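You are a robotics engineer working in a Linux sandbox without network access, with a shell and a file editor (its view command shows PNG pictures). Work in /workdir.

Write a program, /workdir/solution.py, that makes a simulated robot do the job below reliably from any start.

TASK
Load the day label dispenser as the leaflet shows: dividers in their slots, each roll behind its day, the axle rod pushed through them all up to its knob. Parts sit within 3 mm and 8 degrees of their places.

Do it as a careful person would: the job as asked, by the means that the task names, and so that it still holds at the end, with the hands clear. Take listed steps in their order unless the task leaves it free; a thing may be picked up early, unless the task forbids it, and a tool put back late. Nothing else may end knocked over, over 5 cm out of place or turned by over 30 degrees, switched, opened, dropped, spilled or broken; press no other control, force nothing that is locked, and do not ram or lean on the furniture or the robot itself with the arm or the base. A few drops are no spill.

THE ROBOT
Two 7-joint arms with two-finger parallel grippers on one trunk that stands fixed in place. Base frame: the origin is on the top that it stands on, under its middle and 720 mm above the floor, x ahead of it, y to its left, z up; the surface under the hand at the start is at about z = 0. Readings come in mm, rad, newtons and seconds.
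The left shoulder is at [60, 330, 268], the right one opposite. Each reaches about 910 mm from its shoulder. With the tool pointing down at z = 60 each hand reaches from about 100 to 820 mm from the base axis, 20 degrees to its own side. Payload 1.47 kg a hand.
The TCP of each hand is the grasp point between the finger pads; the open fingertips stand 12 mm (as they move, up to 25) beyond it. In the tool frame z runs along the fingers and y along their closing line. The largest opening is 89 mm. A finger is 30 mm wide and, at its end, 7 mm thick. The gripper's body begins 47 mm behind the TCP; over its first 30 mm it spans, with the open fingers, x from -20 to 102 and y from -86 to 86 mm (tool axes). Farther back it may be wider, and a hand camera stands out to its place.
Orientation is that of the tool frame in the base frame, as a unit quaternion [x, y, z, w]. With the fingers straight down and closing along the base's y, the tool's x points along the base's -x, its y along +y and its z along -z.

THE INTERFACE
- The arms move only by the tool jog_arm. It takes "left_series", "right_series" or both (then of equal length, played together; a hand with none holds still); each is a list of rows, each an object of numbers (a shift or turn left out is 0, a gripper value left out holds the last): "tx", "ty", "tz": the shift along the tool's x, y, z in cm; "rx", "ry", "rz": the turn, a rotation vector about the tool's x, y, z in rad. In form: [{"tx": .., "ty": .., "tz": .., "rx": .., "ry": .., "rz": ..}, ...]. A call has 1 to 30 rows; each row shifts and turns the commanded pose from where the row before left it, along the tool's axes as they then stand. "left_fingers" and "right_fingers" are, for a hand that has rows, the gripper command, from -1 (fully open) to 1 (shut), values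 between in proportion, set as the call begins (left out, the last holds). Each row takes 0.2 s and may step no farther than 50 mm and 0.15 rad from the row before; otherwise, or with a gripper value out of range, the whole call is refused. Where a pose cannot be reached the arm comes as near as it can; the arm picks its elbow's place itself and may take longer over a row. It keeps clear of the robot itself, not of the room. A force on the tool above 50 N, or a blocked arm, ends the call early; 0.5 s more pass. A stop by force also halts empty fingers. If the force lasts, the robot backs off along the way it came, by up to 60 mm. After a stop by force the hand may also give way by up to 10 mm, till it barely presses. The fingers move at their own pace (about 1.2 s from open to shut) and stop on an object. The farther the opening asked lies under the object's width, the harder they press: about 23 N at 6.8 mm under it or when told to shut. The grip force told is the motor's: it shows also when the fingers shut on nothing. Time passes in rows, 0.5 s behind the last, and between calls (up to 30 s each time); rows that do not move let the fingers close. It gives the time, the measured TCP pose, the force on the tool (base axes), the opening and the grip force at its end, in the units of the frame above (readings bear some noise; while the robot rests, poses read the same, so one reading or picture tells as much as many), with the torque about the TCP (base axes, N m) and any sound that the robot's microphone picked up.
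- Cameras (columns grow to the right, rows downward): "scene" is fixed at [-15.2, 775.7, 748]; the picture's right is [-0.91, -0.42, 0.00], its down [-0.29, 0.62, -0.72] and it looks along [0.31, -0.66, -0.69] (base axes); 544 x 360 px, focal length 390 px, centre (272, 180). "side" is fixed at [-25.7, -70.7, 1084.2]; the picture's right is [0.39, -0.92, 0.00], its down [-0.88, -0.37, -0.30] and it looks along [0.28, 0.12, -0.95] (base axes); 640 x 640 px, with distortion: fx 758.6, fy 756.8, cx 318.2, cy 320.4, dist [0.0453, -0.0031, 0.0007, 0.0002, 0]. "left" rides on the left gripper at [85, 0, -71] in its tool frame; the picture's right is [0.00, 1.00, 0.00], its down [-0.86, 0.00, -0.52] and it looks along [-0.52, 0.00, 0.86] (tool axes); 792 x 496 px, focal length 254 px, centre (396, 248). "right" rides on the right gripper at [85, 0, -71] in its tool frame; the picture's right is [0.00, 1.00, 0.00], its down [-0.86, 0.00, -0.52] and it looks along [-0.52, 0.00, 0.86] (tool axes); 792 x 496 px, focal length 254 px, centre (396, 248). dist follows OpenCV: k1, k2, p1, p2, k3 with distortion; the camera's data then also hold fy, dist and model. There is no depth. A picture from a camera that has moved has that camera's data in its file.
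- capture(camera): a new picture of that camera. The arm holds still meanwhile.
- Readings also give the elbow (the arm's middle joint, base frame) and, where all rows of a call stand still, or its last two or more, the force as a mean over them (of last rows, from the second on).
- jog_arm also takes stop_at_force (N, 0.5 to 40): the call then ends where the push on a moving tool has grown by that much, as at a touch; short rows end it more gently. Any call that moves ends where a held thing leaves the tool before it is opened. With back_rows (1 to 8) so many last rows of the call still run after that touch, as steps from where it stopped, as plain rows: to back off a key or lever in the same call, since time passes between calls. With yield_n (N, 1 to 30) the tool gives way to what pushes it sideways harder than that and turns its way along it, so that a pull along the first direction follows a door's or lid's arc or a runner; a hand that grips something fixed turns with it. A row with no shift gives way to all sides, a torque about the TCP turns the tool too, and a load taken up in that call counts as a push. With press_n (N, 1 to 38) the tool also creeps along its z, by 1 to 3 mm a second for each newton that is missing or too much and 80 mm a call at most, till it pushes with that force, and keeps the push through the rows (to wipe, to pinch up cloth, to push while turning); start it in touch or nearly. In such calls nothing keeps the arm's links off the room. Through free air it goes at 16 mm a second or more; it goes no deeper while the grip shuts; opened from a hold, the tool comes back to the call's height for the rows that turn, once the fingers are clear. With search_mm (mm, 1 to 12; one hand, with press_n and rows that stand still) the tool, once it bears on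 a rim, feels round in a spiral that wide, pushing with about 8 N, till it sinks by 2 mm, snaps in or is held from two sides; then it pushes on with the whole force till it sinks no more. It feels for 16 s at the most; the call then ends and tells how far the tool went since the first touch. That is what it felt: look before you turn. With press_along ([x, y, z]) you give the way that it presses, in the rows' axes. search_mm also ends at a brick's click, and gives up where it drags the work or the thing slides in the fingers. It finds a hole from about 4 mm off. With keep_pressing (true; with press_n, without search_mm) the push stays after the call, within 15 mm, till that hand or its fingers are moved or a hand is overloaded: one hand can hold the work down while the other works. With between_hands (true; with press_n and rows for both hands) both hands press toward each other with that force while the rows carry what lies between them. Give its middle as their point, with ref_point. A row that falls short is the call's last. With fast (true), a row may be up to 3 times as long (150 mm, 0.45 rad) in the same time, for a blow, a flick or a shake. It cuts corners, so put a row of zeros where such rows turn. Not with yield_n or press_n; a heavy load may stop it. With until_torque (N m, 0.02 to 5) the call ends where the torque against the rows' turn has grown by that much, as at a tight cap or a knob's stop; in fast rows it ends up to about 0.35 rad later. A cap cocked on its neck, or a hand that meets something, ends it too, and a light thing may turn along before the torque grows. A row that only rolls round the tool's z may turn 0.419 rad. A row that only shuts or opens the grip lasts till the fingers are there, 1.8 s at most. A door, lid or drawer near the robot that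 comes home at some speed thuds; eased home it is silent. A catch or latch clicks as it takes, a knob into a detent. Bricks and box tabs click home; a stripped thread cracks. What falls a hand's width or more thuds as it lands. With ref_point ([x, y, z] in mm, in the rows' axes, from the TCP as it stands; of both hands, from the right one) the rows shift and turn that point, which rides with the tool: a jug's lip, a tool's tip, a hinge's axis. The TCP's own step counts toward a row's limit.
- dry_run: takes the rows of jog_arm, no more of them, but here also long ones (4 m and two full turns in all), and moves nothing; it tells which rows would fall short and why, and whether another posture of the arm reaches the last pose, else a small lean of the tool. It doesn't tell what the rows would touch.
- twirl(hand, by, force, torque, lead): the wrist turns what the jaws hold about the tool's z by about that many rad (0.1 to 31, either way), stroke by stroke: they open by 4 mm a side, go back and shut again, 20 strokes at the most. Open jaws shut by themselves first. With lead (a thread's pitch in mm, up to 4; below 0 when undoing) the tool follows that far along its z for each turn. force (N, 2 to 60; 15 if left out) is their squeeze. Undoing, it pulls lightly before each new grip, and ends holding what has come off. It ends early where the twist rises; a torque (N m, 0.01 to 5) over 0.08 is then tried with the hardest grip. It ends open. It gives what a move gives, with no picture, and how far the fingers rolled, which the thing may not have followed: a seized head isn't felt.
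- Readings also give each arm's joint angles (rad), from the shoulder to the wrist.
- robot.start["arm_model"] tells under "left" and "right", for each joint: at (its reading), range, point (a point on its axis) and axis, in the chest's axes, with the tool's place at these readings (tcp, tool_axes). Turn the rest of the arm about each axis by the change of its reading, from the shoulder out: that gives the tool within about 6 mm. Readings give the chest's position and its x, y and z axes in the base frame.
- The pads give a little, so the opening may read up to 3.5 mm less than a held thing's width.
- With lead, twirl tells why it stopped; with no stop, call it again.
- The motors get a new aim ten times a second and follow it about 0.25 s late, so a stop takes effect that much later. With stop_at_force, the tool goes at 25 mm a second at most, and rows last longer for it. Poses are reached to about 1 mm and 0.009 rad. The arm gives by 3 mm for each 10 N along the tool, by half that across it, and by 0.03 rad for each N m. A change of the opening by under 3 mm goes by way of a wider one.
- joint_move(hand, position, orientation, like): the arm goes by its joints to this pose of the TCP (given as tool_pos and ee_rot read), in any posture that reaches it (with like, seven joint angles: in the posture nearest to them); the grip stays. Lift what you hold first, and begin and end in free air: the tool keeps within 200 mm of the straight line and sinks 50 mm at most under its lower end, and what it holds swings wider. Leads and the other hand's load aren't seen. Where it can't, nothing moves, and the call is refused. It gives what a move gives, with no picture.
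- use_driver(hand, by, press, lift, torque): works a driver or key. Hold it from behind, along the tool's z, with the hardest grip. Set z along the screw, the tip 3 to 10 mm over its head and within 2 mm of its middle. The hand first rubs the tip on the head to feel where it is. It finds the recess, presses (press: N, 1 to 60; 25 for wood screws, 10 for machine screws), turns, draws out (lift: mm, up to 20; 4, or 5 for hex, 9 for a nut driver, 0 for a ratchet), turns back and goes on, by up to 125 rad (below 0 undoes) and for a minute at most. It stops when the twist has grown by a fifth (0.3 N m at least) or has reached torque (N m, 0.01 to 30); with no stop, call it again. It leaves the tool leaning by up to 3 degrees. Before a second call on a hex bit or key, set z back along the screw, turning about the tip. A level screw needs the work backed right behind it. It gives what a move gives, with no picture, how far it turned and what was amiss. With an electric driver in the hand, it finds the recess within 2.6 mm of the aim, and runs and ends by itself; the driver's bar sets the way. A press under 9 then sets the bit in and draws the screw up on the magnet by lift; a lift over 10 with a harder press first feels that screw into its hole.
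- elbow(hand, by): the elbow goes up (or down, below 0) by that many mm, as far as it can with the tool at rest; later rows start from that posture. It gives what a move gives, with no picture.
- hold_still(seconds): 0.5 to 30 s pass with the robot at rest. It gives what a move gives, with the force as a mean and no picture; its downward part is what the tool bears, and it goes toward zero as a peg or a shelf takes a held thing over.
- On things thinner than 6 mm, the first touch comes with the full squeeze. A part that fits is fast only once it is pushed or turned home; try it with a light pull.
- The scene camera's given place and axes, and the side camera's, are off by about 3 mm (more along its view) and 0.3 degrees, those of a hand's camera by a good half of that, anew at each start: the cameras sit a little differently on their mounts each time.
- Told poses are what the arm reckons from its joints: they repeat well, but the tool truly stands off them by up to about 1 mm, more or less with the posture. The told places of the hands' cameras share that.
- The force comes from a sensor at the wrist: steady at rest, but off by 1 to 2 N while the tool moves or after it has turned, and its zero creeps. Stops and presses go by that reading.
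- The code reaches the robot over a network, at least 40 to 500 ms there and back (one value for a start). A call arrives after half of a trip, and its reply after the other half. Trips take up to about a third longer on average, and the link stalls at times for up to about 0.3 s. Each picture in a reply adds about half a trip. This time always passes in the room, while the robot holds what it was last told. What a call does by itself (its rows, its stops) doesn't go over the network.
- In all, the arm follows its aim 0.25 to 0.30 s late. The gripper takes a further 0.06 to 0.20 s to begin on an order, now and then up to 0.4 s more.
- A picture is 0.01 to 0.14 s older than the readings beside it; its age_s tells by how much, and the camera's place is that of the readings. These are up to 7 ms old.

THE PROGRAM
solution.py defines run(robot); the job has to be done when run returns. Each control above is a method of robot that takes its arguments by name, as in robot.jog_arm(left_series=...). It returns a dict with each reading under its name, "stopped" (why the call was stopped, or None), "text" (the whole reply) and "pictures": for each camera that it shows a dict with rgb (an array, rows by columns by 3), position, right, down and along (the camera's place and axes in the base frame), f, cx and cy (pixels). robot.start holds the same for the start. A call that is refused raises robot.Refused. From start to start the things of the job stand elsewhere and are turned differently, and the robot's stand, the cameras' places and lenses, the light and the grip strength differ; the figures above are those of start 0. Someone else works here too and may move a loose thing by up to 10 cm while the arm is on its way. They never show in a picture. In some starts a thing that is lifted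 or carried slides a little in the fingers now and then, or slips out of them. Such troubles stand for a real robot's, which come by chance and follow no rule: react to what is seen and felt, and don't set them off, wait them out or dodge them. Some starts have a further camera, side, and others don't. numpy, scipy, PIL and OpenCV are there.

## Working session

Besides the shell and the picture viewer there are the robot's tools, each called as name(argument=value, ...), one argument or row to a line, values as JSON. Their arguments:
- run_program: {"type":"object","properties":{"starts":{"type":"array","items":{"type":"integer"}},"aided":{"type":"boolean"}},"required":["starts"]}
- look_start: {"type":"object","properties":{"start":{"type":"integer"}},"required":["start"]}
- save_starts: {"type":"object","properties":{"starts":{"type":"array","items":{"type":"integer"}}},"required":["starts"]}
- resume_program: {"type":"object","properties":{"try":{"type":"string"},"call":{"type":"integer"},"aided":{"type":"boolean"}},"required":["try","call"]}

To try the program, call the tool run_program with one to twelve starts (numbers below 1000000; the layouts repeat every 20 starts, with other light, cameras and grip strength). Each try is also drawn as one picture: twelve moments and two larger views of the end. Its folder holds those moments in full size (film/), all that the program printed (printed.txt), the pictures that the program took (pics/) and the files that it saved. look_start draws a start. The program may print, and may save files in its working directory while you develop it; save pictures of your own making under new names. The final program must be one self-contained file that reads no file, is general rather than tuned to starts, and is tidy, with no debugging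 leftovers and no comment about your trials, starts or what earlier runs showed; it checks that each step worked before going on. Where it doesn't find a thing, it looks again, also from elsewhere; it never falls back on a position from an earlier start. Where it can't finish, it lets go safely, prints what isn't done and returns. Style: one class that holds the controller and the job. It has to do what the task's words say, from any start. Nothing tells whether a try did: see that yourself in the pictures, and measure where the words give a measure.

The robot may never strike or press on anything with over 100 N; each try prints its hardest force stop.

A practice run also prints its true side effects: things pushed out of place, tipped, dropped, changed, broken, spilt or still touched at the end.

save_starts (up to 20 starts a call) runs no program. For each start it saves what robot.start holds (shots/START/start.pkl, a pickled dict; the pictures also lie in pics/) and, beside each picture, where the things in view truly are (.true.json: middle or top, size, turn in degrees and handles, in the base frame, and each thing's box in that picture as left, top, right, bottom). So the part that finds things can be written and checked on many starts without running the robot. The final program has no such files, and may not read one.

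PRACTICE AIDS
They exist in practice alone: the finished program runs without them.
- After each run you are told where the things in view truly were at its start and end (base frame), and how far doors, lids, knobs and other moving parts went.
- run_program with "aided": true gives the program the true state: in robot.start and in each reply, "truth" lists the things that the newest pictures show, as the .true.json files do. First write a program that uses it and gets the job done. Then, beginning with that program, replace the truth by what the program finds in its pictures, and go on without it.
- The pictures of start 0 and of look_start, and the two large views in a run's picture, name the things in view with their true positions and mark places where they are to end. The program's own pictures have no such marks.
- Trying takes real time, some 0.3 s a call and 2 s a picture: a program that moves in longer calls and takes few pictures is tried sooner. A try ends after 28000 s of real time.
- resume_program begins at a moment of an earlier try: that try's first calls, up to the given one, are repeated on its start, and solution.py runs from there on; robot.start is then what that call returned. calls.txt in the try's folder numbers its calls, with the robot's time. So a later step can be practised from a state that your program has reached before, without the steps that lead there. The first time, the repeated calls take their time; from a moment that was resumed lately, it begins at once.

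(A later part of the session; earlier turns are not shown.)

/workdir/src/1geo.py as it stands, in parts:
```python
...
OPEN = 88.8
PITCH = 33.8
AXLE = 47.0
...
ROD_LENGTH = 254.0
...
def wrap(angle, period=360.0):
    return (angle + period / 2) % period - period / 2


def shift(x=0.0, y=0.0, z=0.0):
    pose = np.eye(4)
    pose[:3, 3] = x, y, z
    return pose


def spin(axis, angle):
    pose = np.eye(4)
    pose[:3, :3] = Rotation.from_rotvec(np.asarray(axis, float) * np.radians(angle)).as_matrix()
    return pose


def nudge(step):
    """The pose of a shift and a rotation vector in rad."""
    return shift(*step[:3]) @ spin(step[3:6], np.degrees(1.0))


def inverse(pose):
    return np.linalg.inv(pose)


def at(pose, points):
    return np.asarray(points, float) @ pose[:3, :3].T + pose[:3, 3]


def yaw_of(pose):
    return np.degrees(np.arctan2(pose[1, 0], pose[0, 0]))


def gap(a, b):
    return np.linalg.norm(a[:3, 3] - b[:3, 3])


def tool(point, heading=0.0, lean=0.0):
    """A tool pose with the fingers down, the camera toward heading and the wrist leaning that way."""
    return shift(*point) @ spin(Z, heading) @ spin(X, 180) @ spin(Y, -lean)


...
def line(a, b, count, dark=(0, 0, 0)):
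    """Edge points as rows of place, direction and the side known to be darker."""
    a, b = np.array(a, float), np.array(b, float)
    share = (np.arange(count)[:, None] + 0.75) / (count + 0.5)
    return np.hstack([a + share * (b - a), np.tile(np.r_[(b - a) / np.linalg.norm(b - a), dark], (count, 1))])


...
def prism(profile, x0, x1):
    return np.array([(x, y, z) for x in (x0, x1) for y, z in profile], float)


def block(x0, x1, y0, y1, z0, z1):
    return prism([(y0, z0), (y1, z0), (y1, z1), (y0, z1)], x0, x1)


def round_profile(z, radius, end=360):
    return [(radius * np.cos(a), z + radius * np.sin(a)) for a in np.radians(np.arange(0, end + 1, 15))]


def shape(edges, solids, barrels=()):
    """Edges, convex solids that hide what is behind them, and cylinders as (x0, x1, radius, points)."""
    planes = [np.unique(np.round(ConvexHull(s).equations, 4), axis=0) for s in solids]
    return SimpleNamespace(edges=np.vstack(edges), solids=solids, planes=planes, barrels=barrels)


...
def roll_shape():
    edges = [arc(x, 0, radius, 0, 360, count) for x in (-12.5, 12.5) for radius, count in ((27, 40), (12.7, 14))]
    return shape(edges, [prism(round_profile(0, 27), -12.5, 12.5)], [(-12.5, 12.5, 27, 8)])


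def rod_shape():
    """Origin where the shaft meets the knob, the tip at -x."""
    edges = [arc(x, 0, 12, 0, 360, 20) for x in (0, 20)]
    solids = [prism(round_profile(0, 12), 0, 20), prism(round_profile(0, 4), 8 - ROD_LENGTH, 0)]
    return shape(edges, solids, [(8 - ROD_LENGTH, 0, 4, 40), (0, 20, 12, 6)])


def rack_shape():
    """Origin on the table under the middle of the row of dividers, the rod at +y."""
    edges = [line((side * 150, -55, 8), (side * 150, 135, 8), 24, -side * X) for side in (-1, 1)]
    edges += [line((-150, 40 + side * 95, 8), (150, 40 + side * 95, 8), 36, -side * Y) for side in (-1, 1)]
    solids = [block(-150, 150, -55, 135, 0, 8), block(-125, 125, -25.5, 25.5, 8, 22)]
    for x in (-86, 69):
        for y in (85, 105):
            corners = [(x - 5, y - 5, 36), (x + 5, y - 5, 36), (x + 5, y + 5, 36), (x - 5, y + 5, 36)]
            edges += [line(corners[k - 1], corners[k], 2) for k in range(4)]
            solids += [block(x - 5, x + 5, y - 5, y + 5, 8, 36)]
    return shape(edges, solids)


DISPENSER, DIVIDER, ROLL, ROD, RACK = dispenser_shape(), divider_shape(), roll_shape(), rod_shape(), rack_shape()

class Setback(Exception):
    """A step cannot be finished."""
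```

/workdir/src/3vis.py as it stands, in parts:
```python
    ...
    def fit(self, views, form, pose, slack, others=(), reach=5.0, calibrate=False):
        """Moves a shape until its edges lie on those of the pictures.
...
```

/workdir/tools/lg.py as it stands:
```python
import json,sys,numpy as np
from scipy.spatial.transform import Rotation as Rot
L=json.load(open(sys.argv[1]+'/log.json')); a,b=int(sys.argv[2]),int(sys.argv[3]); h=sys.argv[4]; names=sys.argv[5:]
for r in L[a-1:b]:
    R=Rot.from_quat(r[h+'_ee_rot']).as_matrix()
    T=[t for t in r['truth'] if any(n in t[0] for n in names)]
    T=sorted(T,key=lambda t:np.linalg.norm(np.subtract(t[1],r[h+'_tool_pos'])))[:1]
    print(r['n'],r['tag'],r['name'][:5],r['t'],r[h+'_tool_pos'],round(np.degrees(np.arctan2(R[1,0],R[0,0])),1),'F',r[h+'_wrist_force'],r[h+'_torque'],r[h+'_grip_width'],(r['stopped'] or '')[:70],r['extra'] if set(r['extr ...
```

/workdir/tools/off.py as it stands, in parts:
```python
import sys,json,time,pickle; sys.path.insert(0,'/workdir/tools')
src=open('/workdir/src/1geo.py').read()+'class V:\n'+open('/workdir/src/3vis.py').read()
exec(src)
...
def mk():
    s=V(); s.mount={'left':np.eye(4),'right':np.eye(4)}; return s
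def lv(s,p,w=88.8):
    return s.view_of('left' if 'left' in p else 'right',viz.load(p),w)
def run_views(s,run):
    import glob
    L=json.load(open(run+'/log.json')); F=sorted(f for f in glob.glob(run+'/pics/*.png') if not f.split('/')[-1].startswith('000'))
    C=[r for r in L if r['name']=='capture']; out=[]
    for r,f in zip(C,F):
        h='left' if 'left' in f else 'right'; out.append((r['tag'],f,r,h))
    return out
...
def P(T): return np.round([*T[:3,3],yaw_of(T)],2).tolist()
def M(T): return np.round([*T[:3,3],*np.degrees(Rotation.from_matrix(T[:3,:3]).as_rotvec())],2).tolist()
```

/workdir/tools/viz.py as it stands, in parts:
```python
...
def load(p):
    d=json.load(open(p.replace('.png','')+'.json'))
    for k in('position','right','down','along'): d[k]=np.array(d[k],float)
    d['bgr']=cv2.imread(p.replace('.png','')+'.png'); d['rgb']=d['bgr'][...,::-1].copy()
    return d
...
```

```bash
cd /workdir; python3 - <<'E'
s=open('src/1geo.py').read()
a=s.index('def rack_shape'); b=s.index('DISPENSER, DIVIDER')
s=s[:a]+'''def rack_shape():
    """Origin on the table under the middle of the row of dividers, the rod at +y."""
    edges = [line((side * 149.2, -54.6, 7), (side * 149.2, 134.6, 7), 24, -side * X) for side in (-1, 1)]
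    edges += [line((-149, 40 + side * 94.6, 7), (149, 40 + side * 94.6, 7), 36, -side * Y) for side in (-1, 1)]
    solids = [block(-149, 149, -54, 134, 0, 7), block(-125, 125, -25.5, 25.5, 7, 22)]
    for x in (-88.8, 69.7):
        for y in (84.8, 103.8):
            corners = [(x - 5, y - 5, 30.5), (x + 5, y - 5, 30.5), (x + 5, y + 5, 30.5), (x - 5, y + 5, 30.5)]
            edges += [line(corners[k - 1], corners[k], 4) for k in range(4)]
            solids += [block(x - 5, x + 5, y - 5, y + 5, 7, 30.5)]
    return shape(edges, solids)


'''+s[b:]
s=s.replace("((27, 40), (12.7, 14))","((26.7, 40), (12.5, 14))").replace("[(-12.5, 12.5, 27, 8)]","[(-12.5, 12.5, 26.7, 8)]").replace("prism(round_profile(0, 27), -12.5, 12.5)","prism(round_profile(0, 26.7), -12.5, 12.5)")
s=s.replace("(8 - ROD_LENGTH, 0, 4, 40)","(8 - ROD_LENGTH, 0, 3.5, 40)").replace("prism(round_profile(0, 4), 8","prism(round_profile(0, 3.5), 8")
open('src/1geo.py','w').write(s)
E
cat > tmp/t3.py <<'E'
exec(open('tools/off.py').read())
run,dp='runs/008_start0',(239.8,156,164.3)
s=mk(); W=run_views(s,run); T={}
for tag,f,r,h in W: T.setdefault((tag,h),[]).append((lv(s,f,r[h+'_grip_width']),r))
G=lambda tag,h:[v for v,r in T[tag,h]]
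F=s.fit(G('cal','right')+G('over dispenser','right'),DISPENSER,shift(*dp[:2])@spin(Z,dp[2]),(4,4,0,0,0,3),calibrate=True)
print(P(F.pose),F.share,M(s.mount['right']),[t for t in T['cal','right'][0][1]['truth'] if 'disp' in t[0]])
d0=d=shift(251.3,111.5)@spin(Z,-105.76)
for tag in ['slid']+[f'div{i} {k}' for i in range(6) for k in('over','done')]:
    n=int(tag[3])+('done' in tag) if 'div' in tag else 0; v,r=T[tag,'right'][0]
    oth=[(DIVIDER,d@shift((i-2.5)*PITCH,0,AXLE)) for i in range(n)]
    F=s.fit([v],DISPENSER,d,(4,4,0,0,0,3),oth); d=F.pose; print(tag,M(inverse(d0)@d),F.count,round(F.share,2),[t[1:3] for t in r['truth'] if 'disp' in t[0]],end=' ')
    if 'done' in tag:
        F=s.fit([v],DIVIDER,d@shift((n-3.5)*PITCH,0,AXLE),(2,2,3,0,5,.5),[(DISPENSER,d)]+oth[:-1]); print(M(inverse(d@shift((n-3.5)*PITCH,0,AXLE))@F.pose),round(F.share,2),[(np.round(at(inverse(d),t[1])-((n-3.5)*PITCH,0,49.5),1).tolist(),t[3]) for t in r['truth'] if t[0]=='divider' and abs(at(inverse(d),t[1])[0]-(n-3.5)*PITCH)<12],end='')
    print()
E
python3 tmp/t3.py; python3 tools/lg.py runs/008_start0 28 38 right divider | cut -c1-200;python3 tools/lg.py runs/008_start0 63 68 right divider | cut -c1-220
```

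```text
[239.81, 156.03, -0.0, 164.32] 0.8380952380952381 [0.88, -0.67, 4.49, 0.05, 0.14, 0.01] [['label dispenser', [240.0, 161.0, 40.0], 164.0, 0]]
slid [1.43, 0.44, 0.0, 0.0, -0.0, -0.04] 307 0.84 [[[246.0, 112.0, 40.0], -106.0]] 
div0 over [1.16, 0.68, -0.0, 0.0, 0.0, -0.05] 275 0.81 [[[246.0, 112.0, 40.0], -106.0]] 
div0 done [0.87, 0.38, 0.0, 0.0, 0.0, -0.08] 288 0.82 [[[246.0, 112.0, 40.0], -106.0]] [-0.27, 0.28, -1.08, 0.0, 2.51, 0.05] 0.39 [([2.2, -0.9, -0.5], 4)]
div1 over [0.93, 0.48, -0.0, 0.0, 0.0, -0.02] 279 0.77 [[[246.0, 112.0, 40.0], -106.0]] 
div1 done [1.1, 0.68, -0.0, 0.0, 0.0, -0.07] 276 0.81 [[[246.0, 112.0, 40.0], -106.0]] [0.3, 0.65, -1.15, -0.0, 0.16, -0.29] 0.81 [([0.4, -1.4, 0.5], 0)]
div2 over [1.14, 0.44, -0.0, 0.0, 0.0, -0.05] 264 0.81 [[[246.0, 112.0, 40.0], -106.0]] 
div2 done [1.07, 0.69, -0.0, 0.0, 0.0, -0.01] 261 0.76 [[[246.0, 112.0, 40.0], -106.0]] [-0.12, 0.21, -0.26, -0.0, 1.9, -0.07] 0.32 [([4.2, -5.3, 7.5], 19)]
div3 over [1.05, 0.36, -0.0, 0.0, 0.0, 0.02] 239 0.78 [[[246.0, 112.0, 40.0], -106.0]] 
div3 done [1.21, 0.78, -0.0, 0.0, 0.0, 0.03] 245 0.76 [[[246.0, 112.0, 40.0], -106.0]] [-0.53, -0.1, -0.48, 0.0, 2.4, 0.19] 0.4 [([2.4, -1.6, 0.5], 4)]
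div4 over [1.01, 0.54, -0.0, 0.0, 0.0, 0.03] 215 0.74 [[[246.0, 112.0, 40.0], -106.0]] 
div4 done [1.22, 0.64, -0.0, 0.0, 0.0, 0.09] 218 0.66 [[[246.0, 112.0, 40.0], -106.0]] [-0.4, -0.12, -0.35, 0.01, 2.4, 0.13] 0.44 [([2.1, -2.4, 0.5], 4)]
div5 over [1.23, 0.68, -0.0, 0.0, 0.0, 0.01] 172 0.68 [[[246.0, 112.0, 40.0], -106.0]] 
div5 done [1.22, 0.52, -0.0, 0.0, 0.0, 0.04] 195 0.71 [[[246.0, 112.0, 40.0], -106.0]] [0.88, -0.17, 0.83, 0.01, 2.98, 0.21] 0.53 [([2.5, -2.0, -0.5], 6)]
28 div0 hover captu 48.0 [268.0, -74.9, 134.6] -10.8 F [-0.4, 0.0, 0.1] [-0.02, -0.06, 0.01] 88.8   [([256.0, -108.0, 38.0], -101.0, 2)]
29 div0 hover jog_a 50.2 [268.3, -110.1, 129.2] -10.8 F [-0.1, 0.1, -0.2] [-0.02, 0.01, 0.02] 19.5   [([256.0, -108.0, 38.0], -101.0, 2)]
30 div0 hover jog_a 51.5 [268.5, -110.8, 69.2] -10.8 F [0.0, 0.0, 0.1] [-0.01, -0.02, 0.01] 19.5   [([256.0, -108.0, 38.0], -101.0, 2)]
31 div0 hover jog_a 52.9 [268.2, -110.8, 69.0] -10.8 F [-0.2, -0.6, 0.3] [-0.02, 0.0, 0.03] 2.7   [([256.0, -109.0, 38.0], -101.0, 0)]
32 div0 hover jog_a 54.1 [268.2, -110.4, 99.5] -10.8 F [0.0, -0.1, -0.3] [0.01, 0.02, 0.01] 2.7   [([256.0, -108.0, 68.0], -101.0, 0)]
33 div0 lifted captu 54.1 [268.2, -110.4, 99.5] -10.8 F [0.0, -0.1, -0.3] [0.01, 0.02, 0.01] 2.7   [([256.0, -108.0, 68.0], -101.0, 0)]
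34 div0 lifted jog_a 58.2 [284.8, 187.1, 120.8] -16.1 F [-0.2, -0.1, -0.3] [0.0, -0.02, 0.0] 2.7   [([273.0, 190.0, 89.0], -106.0, 0)]
35 div0 over captu 58.2 [284.8, 187.1, 120.8] -16.1 F [-0.2, -0.1, -0.3] [0.0, -0.02, 0.0] 2.7   [([273.0, 190.0, 89.0], -106.0, 0)]
36 div0 over jog_a 59.6 [284.9, 187.4, 103.6] -16.1 F [-0.2, -0.1, -0.4] [0.0, -0.01, 0.01] 2.7   [([273.0, 191.0, 72.0], -106.0, 0)]
37 div0 over jog_a 62.8 [285.0, 187.9, 81.1] -16.0 F [-1.1, 1.6, 4.5] [0.07, -0.03, 0.03] 3.1   [([274.0, 191.0, 49.0], -106.0, 1)]
38 div0 over jog_a 64.6 [284.9, 187.7, 81.0] -15.9 F [-0.1, 0.1, -0.1] [-0.02, 0.0, 0.0] 14.1   [([274.0, 194.0, 49.0], -106.0, 5)]
63 div2 over captu 97.6 [266.3, 122.3, 121.3] -16.2 F [0.2, -0.1, -0.2] [0.01, 0.01, -0.02] 2.7   [([253.0, 125.0, 89.0], -106.0, 0)]
64 div2 over jog_a 99.0 [266.1, 120.9, 103.2] -16.2 F [-0.1, 0.2, -0.5] [-0.03, -0.02, 0.01] 2.7   [([254.0, 124.0, 71.0], -106.0, 0)]
65 div2 over jog_a 100.7 [266.8, 121.6, 98.3] -16.2 F [0.2, 0.1, 0.6] [0.01, -0.02, -0.01] 2.7 stopped in row 5 (right hand): the force on the tool changed by as muc  [([254.0, 125.0, 67.0], -106.0, 0)]
66 div2 over jog_a 101.9 [266.7, 121.5, 98.2] -16.2 F [0.0, -0.1, 0.2] [0.0, 0.0, -0.02] 14.1   [([250.0, 124.0, 57.0], -107.0, 19)]
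67 div2 over jog_a 103.1 [266.5, 121.6, 146.7] -16.2 F [-0.4, -0.4, 0.0] [0.05, -0.05, -0.03] 14.1   [([250.0, 124.0, 57.0], -107.0, 19)]
68 div2 done captu 103.1 [266.5, 121.6, 146.7] -16.2 F [-0.4, -0.4, 0.0] [0.05, -0.05, -0.03] 14.1   [([250.0, 124.0, 57.0], -107.0, 19)]
```

```bash
cd /workdir; cat > src/2ctl.py <<'E'
class DispenserLoader:
    """The right hand sets the dividers and the rod, the left hand the rolls."""

    def __init__(self, robot):
        self.robot = robot
        self.state = dict(robot.start)
        self.aim = {hand: self.pose(hand) for hand in ("left", "right")}
        self.mount = {hand: np.eye(4) for hand in self.aim}
        self.dispenser = None
        self.rack = None
        self.dividers = {}
        self.rolls = {}
        self.waiting = {}

    # Moving

    def call(self, control, **arguments):
        reply = getattr(self.robot, control)(**arguments)
        self.state.update(reply)
        return reply

    def pose(self, hand):
        pose = shift(*self.state[hand + "_tool_pos"])
        pose[:3, :3] = Rotation.from_quat(self.state[hand + "_ee_rot"]).as_matrix()
        return pose

    def opening(self, hand):
        return self.state[hand + "_grip_width"]

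    def chain(self, hand, joints):
        """The tool pose at these joint angles, and each joint's point and axis."""
        model = self.robot.start["arm_model"][hand]
        link, points, axes = shift(*self.state["chest position"]), [], []
        link[:3, :3] = np.transpose(self.state["chest axes"])
        for point, axis, turn in zip(np.array(model["point"]), np.array(model["axis"]), joints - model["at"]):
            points.append(at(link, point))
            axes.append(link[:3, :3] @ axis)
            link = link @ shift(*point) @ spin(axis, np.degrees(turn)) @ shift(*-point)
        end = shift(*model["tcp"])
        end[:3, :3] = np.transpose(model["tool_axes"])
        return link @ end, np.array(points), np.array(axes)

    def posture(self, hand, goal):
        """Elbow-up joint angles that reach the pose, or None."""
        model = self.robot.start["arm_model"][hand]
        low, high = np.transpose(model["range"])
        outward = goal[:2, 3] - model["point"][0][:2]
        joints = np.array([np.arctan2(outward[1], outward[0]) * model["axis"][0][2], 0, 0, 2.2, 0, 0.9, 0])
        pose, _, axes = self.chain(hand, joints)
        joints[6] = np.radians(yaw_of(inverse(pose) @ goal)) * np.sign(axes[6] @ pose[:3, 2])
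        ease = np.array([1, 1, 0.02, 1, 1, 1, 1])
        for _ in range(30):
            pose, points, axes = self.chain(hand, joints)
            error = np.r_[(goal - pose)[:3, 3] / 300, Rotation.from_matrix(goal[:3, :3] @ pose[:3, :3].T).as_rotvec()]
            if abs(error).max() < 1e-3:
                return joints
            jacobian = np.vstack([np.cross(axes, pose[:3, 3] - points).T / 300, axes.T]) * ease
            step = ease * (jacobian.T @ np.linalg.solve(jacobian @ jacobian.T + 1e-4 * np.eye(6), error))
            joints = np.clip(joints + step * min(1, 0.4 / abs(step).max()), low + 0.06, high - 0.06)
        return None

    def swing(self, hand, goal):
        """Goes through free air by the joints, which also restores a good posture."""
        joints = self.posture(hand, goal)
        if joints is None:
            raise Setback(f"the {hand} hand does not reach {np.round(goal[:3, 3])}")
        try:
            self.call("joint_move", hand=hand, position=goal[:3, 3].tolist(), like=joints.tolist(),
                      orientation=Rotation.from_matrix(goal[:3, :3]).as_quat().tolist())
        except self.robot.Refused:
            self.glide(hand, goal)
        self.aim[hand] = goal if gap(goal, self.pose(hand)) < 3 else self.pose(hand)

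    def glide(self, hand, *goals, step=35.0, turn=0.12, opening=None, **options):
        """Goes in straight lines through the poses. Gives the reason if it was stopped, else None."""
        path = [self.aim[hand]]
        for goal in goals:
            start = path[-1]
            twist = Rotation.from_matrix(start[:3, :3].T @ goal[:3, :3]).as_rotvec()
            count = int(np.ceil(max(1, gap(start, goal) / step, np.linalg.norm(twist) / turn)))
            for share in np.arange(1, count + 1) / count:
                path.append(shift(*share * (goal - start)[:3, 3]) @ start @ nudge(np.r_[0, 0, 0, share * twist]))
        moves = [inverse(a) @ b for a, b in zip(path, path[1:])]
        rows = [dict(zip(("tx", "ty", "tz", "rx", "ry", "rz"),
                         np.r_[move[:3, 3] / 10, Rotation.from_matrix(move[:3, :3]).as_rotvec()].tolist()))
                for move in moves]
        if opening is not None:
            options[hand + "_fingers"] = float(1 - 2 * min(opening, OPEN) / OPEN)
        for first in range(0, len(rows), 30):
            stopped = self.call("jog_arm", **{hand + "_series": rows[first:first + 30]}, **options)["stopped"]
            if stopped:
                self.aim[hand] = self.nearest(path, self.pose(hand))
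                return stopped
        self.aim[hand] = path[-1]
        return None

    def nearest(self, path, pose):
        """Where on its path the commanded pose stands after a stop."""
        places = []
        for a, b in zip(path, path[1:]):
            stride = (b - a)[:3, 3]
            share = np.clip((pose - a)[:3, 3] @ stride / max(stride @ stride, 1e-9), 0, 1)
            places.append(shift(*share * stride) @ a)
        best = min(places, key=lambda place: np.linalg.norm((place - pose)[:3] * (50, 50, 50, 1)))
        return best if gap(best, pose) < 2 else pose

    def grip(self, hand, opening):
        self.call("jog_arm", **{hand + "_series": [{}], hand + "_fingers": float(1 - 2 * opening / OPEN)})
        return self.opening(hand)

E
cat > tmp/t4.py <<'E'
import pickle,json,glob,types
exec(open('src/1geo.py').read()+open('src/2ctl.py').read())
LF={}
for s in range(20):
    d=pickle.load(open(f'shots/{s}/start.pkl','rb')); T={}
    for f in glob.glob(f'shots/{s}/pics/*.true.json'):
        for t in json.load(open(f))['things']: T[(t['name'],tuple(t['centre']))]=t
    j=DispenserLoader(types.SimpleNamespace(start=d))
    if s==0:
        for z in(60,76,105,135,170,230):
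            print(z,[(lean,min([r for r in range(60,400,10) if j.posture('right',tool((60+r,-330,z),0,lean)) is not None])) for lean in(-20,-10,0,10,20,30)])
    lf=[t for t in T.values() if 'leaflet' in t['name']]; 
    cl=lambda p:np.nan
    if lf:
        t=lf[0]; F=shift(*t['centre'][:2])@spin(Z,wrap(t['yaw']+90,180))
        def cl(p):
            q=at(inverse(F),p); return np.min(np.maximum((-96+0.5*q[:,2]-q[:,0])*.89,abs(q[:,1])-210))
    body=np.vstack([block(-20,102,-30,30,-90,-47),block(-20,20,-86,86,-77,-47)])
    out=[]
    for t in T.values():
        if 'label roll' in t['name']:
            for lean in(-10,0,10,20,25,30):
                g=tool(t['centre'],wrap(t['yaw'],180),lean)@shift(0,0,-41)
                if j.posture('left',g) is not None: break
            out.append((lean,int(np.nan_to_num(cl(at(g,body)),nan=999))))
    r=[t for t in T.values() if 'rod' in t['name']][0]; g=tool(r['centre'],r['yaw']-90)@shift(-130,0,-12)
    print(s,lf and (lf[0]['centre'][:2],lf[0]['yaw']),sorted(out),'rod',r['centre'][:2],j.posture('right',g) is not None,np.round(cl(at(g,body))))
E
python3 tmp/t4.py
```

```text
60 [(-20, 310), (-10, 270), (0, 230), (10, 180), (20, 130), (30, 90)]
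76 [(-20, 310), (-10, 270), (0, 220), (10, 170), (20, 130), (30, 90)]
105 [(-20, 310), (-10, 260), (0, 210), (10, 160), (20, 110), (30, 70)]
135 [(-20, 290), (-10, 240), (0, 180), (10, 120), (20, 80), (30, 60)]
170 [(-20, 270), (-10, 200), (0, 110), (10, 60), (20, 60), (30, 60)]
230 [(-20, 70), (-10, 70), (0, 60), (10, 60), (20, 60), (30, 60)]
0 [] [(-10, 999), (-10, 999), (0, 999), (10, 999), (10, 999), (10, 999), (10, 999)] rod [332.0, -224.0] True nan
1 ([553.0, 150.0], -87.0) [(-10, 70), (-10, 78), (-10, 87), (0, 132), (10, 120), (10, 128), (10, 136)] rod [311.0, -233.0] True 191.0
2 ([540.0, 183.0], -76.0) [(-10, 43), (0, 21), (0, 33), (10, 89), (10, 90), (10, 90), (10, 103)] rod [359.0, -224.0] True 177.0
3 [] [(-10, 999), (0, 999), (0, 999), (0, 999), (10, 999), (10, 999), (20, 999)] rod [311.0, -159.0] True nan
4 ([537.0, 85.0], -91.0) [(-10, 78), (-10, 79), (-10, 82), (0, 146), (10, 128), (10, 128), (10, 131)] rod [326.0, -222.0] True 131.0
5 ([545.0, 182.0], -93.0) [(-10, 110), (0, 90), (0, 90), (10, 159), (10, 160), (20, 142), (20, 144)] rod [330.0, -227.0] True 236.0
6 ([585.0, 164.0], -92.0) [(-10, 134), (-10, 138), (0, 109), (0, 211), (10, 181), (10, 184), (10, 187)] rod [342.0, -223.0] True 213.0
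7 ([470.0, 229.0], -90.0) [(-10, 45), (0, 20), (0, 21), (0, 117), (10, 95), (20, 73), (20, 75)] rod [309.0, -174.0] True 221.0
8 ([558.0, 103.0], -96.0) [(0, 118), (0, 121), (0, 125), (10, 200), (20, 171), (20, 175), (20, 178)] rod [349.0, -227.0] True 167.0
9 [] [(-10, 999), (0, 999), (0, 999), (10, 999), (10, 999), (20, 999), (20, 999)] rod [332.0, -213.0] True nan
10 ([558.0, 81.0], -94.0) [(-10, 121), (0, 99), (0, 99), (0, 191), (10, 170), (10, 171), (10, 171)] rod [333.0, -219.0] True 132.0
11 ([576.0, 64.0], -89.0) [(-10, 106), (-10, 107), (-10, 110), (0, 174), (10, 156), (10, 157), (10, 159)] rod [335.0, -223.0] True 150.0
12 ([561.0, 56.0], -101.0) [(0, 143), (0, 148), (0, 154), (10, 231), (20, 195), (20, 201), (20, 207)] rod [312.0, -233.0] True 145.0
13 ([586.0, 141.0], -89.0) [(-10, 121), (-10, 124), (-10, 201), (0, 115), (0, 181), (10, 173), (20, 166)] rod [345.0, -155.0] True 146.0
14 ([525.0, -23.0], -92.0) [(-10, 100), (0, 78), (0, 103), (10, 150), (10, 166), (20, 128), (20, 128)] rod [359.0, -274.0] True 74.0
15 ([490.0, 134.0], -87.0) [(-10, 65), (0, 49), (0, 49), (0, 137), (10, 112), (20, 93), (20, 101)] rod [309.0, -174.0] True 118.0
16 ([565.0, 26.0], -92.0) [(-10, 128), (0, 106), (0, 106), (10, 177), (20, 160), (20, 160), (20, 161)] rod [343.0, -309.0] True 161.0
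17 [] [(-10, 999), (0, 999), (0, 999), (10, 999), (10, 999), (20, 999), (20, 999)] rod [319.0, -191.0] True nan
18 ([552.0, 196.0], -104.0) [(-10, 141), (0, 104), (0, 111), (0, 218), (10, 182), (10, 190), (20, 156)] rod [325.0, -229.0] True 283.0
19 ([579.0, 190.0], -91.0) [(-10, 107), (-10, 107), (-10, 107), (-10, 199), (0, 177), (10, 156), (10, 156)] rod [362.0, -177.0] True 189.0
```

```bash
cd /workdir; cat > tmp/e5.py <<'E'
def run(robot):
    j=DispenserLoader(robot); h='right'
    def rod(): return [t for t in j.state['truth'] if 'rod' in t['name']][0]
    def rep(tag):
        t=rod(); print(tag,round(j.state['t']),j.state['right_tool_pos'],j.state['right_wrist_force'],j.state['right_torque'],j.opening(h),t['centre'],t['yaw'],t['tilt'],t['foot_top_z'])
    j.swing('left',tool((230,520,260))); j.swing(h,tool((290,-220,200))); j.call('capture',camera=h)
    for x,dz in ((16,6),(-19,4)):
        t=rod(); hd=wrap(t['yaw']-90); R=shift(*t['centre'])@spin(Z,hd+180)@shift(117)
        g=R@tool((x,0,dz),180)
        j.swing(h,shift(z=90)@g); j.glide(h,shift(z=40)@g,opening=40); j.glide(h,g); rep('before'); j.grip(h,0); rep('gripped')
        j.glide(h,shift(z=40)@g,step=8); rep('lifted'); j.call('hold_still',seconds=3); rep('3s')
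        j.call('hold_still',seconds=20); rep('23s')
        j.glide(h,shift(-50,0,50)@R@spin(X,-20)@inverse(R)@g,shift(z=40)@g); rep('moved')
        j.glide(h,g,step=8,stop_at_force=8); j.grip(h,40); j.glide(h,shift(z=90)@g); rep('back')
E
cat src/1geo.py src/2ctl.py tmp/e5.py > solution.py
```

```text
(no output)
```

run_program(
  starts=[2],
  aided=true,
)

```text
start 2: the program ran to its end; ended at 84 s after 25 calls; force stops 0; side effects: none; picture: runs/009_start2/film.png
truly, at the start (base frame, mm): label dispenser middle [217.0, 94.0, 40.0], turned -76.0 degrees; monday label roll middle [327.0, 414.0, 35.0], turned 0.0 degrees; tuesday label roll middle [223.0, 356.0, 35.0], turned 0.0 degrees; wednesday label roll middle [327.0, 298.0, 35.0], turned 0.0 degrees; thursday label roll middle [223.0, 472.0, 35.0], turned 0.0 degrees; friday label roll middle [327.0, 356.0, 35.0], turned 0.0 degrees; saturday label roll middle [223.0, 298.0, 35.0], turned 0.0 degrees; sunday label roll middle [223.0, 414.0, 35.0], turned 0.0 degrees; divider middle [263.0, -124.0, 38.0], turned -90.0 degrees; divider middle [263.0, -164.0, 38.0], turned -90.0 degrees; divider middle [263.0, -204.0, 38.0], turned -90.0 degrees; divider middle [263.0, -244.0, 38.0], turned -90.0 degrees; divider middle [263.0, -284.0, 38.0], turned -90.0 degrees; divider middle [263.0, -324.0, 38.0], turned -90.0 degrees; axle rod middle [359.0, -224.0, 28.0], turned -180.0 degrees; day label leaflet middle [540.0, 183.0, 133.0], turned -76.0 degrees
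truly, at the end (base frame, mm): label dispenser middle [217.0, 94.0, 40.0], turned -76.0 degrees; monday label roll middle [327.0, 414.0, 35.0], turned 0.0 degrees; tuesday label roll middle [223.0, 356.0, 35.0], turned 0.0 degrees; wednesday label roll middle [327.0, 298.0, 35.0], turned 0.0 degrees; thursday label roll middle [223.0, 472.0, 35.0], turned 0.0 degrees; friday label roll middle [327.0, 356.0, 35.0], turned 0.0 degrees; saturday label roll middle [223.0, 298.0, 35.0], turned 0.0 degrees; sunday label roll middle [223.0, 414.0, 35.0], turned 0.0 degrees; divider middle [263.0, -125.0, 38.0], turned -90.0 degrees; divider middle [264.0, -165.0, 38.0], turned -90.0 degrees; divider middle [264.0, -205.0, 38.0], turned -90.0 degrees; divider middle [264.0, -245.0, 38.0], turned -90.0 degrees; divider middle [264.0, -285.0, 38.0], turned -90.0 degrees; divider middle [264.0, -325.0, 38.0], turned -90.0 degrees; axle rod middle [359.0, -224.0, 28.0], turned -180.0 degrees; divider rack middle [304.0, -225.0, 15.0], turned -90.0 degrees
before 13 [358.5, -357.2, 33.2] [-0.1, 0.0, 0.2] [0.01, 0.0, 0.0] 40.5 [359.0, -224.0, 28.0] -180.0 90 [15.0, 42.0]
gripped 15 [358.2, -357.3, 34.5] [0.0, -0.2, 0.2] [0.0, 0.04, 0.01] 23.1 [358.0, -224.0, 29.0] -180.0 90 [15.0, 42.0]
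lifted 16 [358.6, -356.9, 73.9] [0.3, -0.4, -0.5] [0.02, 0.05, 0.0] 23.1 [359.0, -224.0, 59.0] -159.0 86 [35.0, 82.0]
3s 20 [358.6, -356.9, 73.7] [0.4, -0.2, -0.4] [0.0, 0.07, 0.01] 23.1 [359.0, -224.0, 58.0] -159.0 86 [35.0, 82.0]
23s 40 [358.6, -356.9, 73.7] [0.4, 0.0, -0.3] [-0.03, 0.06, 0.0] 23.1 [359.0, -224.0, 58.0] -158.0 86 [34.0, 82.0]
moved 42 [359.0, -356.8, 74.4] [0.1, 0.0, -0.2] [-0.05, 0.02, -0.01] 23.1 [360.0, -224.0, 59.0] -158.0 86 [35.0, 83.0]
back 47 [358.8, -357.2, 123.8] [0.1, 0.0, 0.2] [0.02, 0.0, -0.01] 40.0 [358.0, -223.0, 28.0] -180.0 90 [14.0, 42.0]
before 50 [358.3, -321.1, 32.0] [0.1, 0.3, 0.1] [-0.02, 0.0, 0.0] 40.0 [358.0, -223.0, 28.0] -180.0 90 [14.0, 43.0]
gripped 51 [358.1, -320.8, 33.0] [-0.4, 0.0, 2.6] [0.05, 0.03, 0.01] 8.4 [358.0, -223.0, 29.0] 179.0 90 [13.0, 44.0]
lifted 53 [357.4, -321.1, 71.6] [0.2, -0.1, -0.6] [-0.01, 0.01, 0.0] 8.4 [358.0, -223.0, 67.0] 179.0 90 [52.0, 83.0]
3s 57 [357.4, -321.0, 72.3] [0.2, 0.0, -0.6] [-0.03, 0.03, 0.0] 8.4 [358.0, -223.0, 68.0] 179.0 90 [53.0, 83.0]
23s 77 [357.4, -321.0, 72.3] [0.1, 0.1, -0.6] [-0.05, 0.01, -0.01] 8.4 [358.0, -223.0, 68.0] 179.0 90 [53.0, 83.0]
moved 79 [357.7, -320.8, 71.9] [0.1, 0.4, -0.5] [-0.09, 0.01, 0.0] 8.4 [358.0, -223.0, 68.0] 179.0 90 [52.0, 83.0]
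back 84 [357.7, -320.9, 121.5] [-0.4, -0.2, -0.3] [0.04, -0.05, 0.0] 40.0 [359.0, -224.0, 28.0] -180.0 90 [14.0, 43.0]
```

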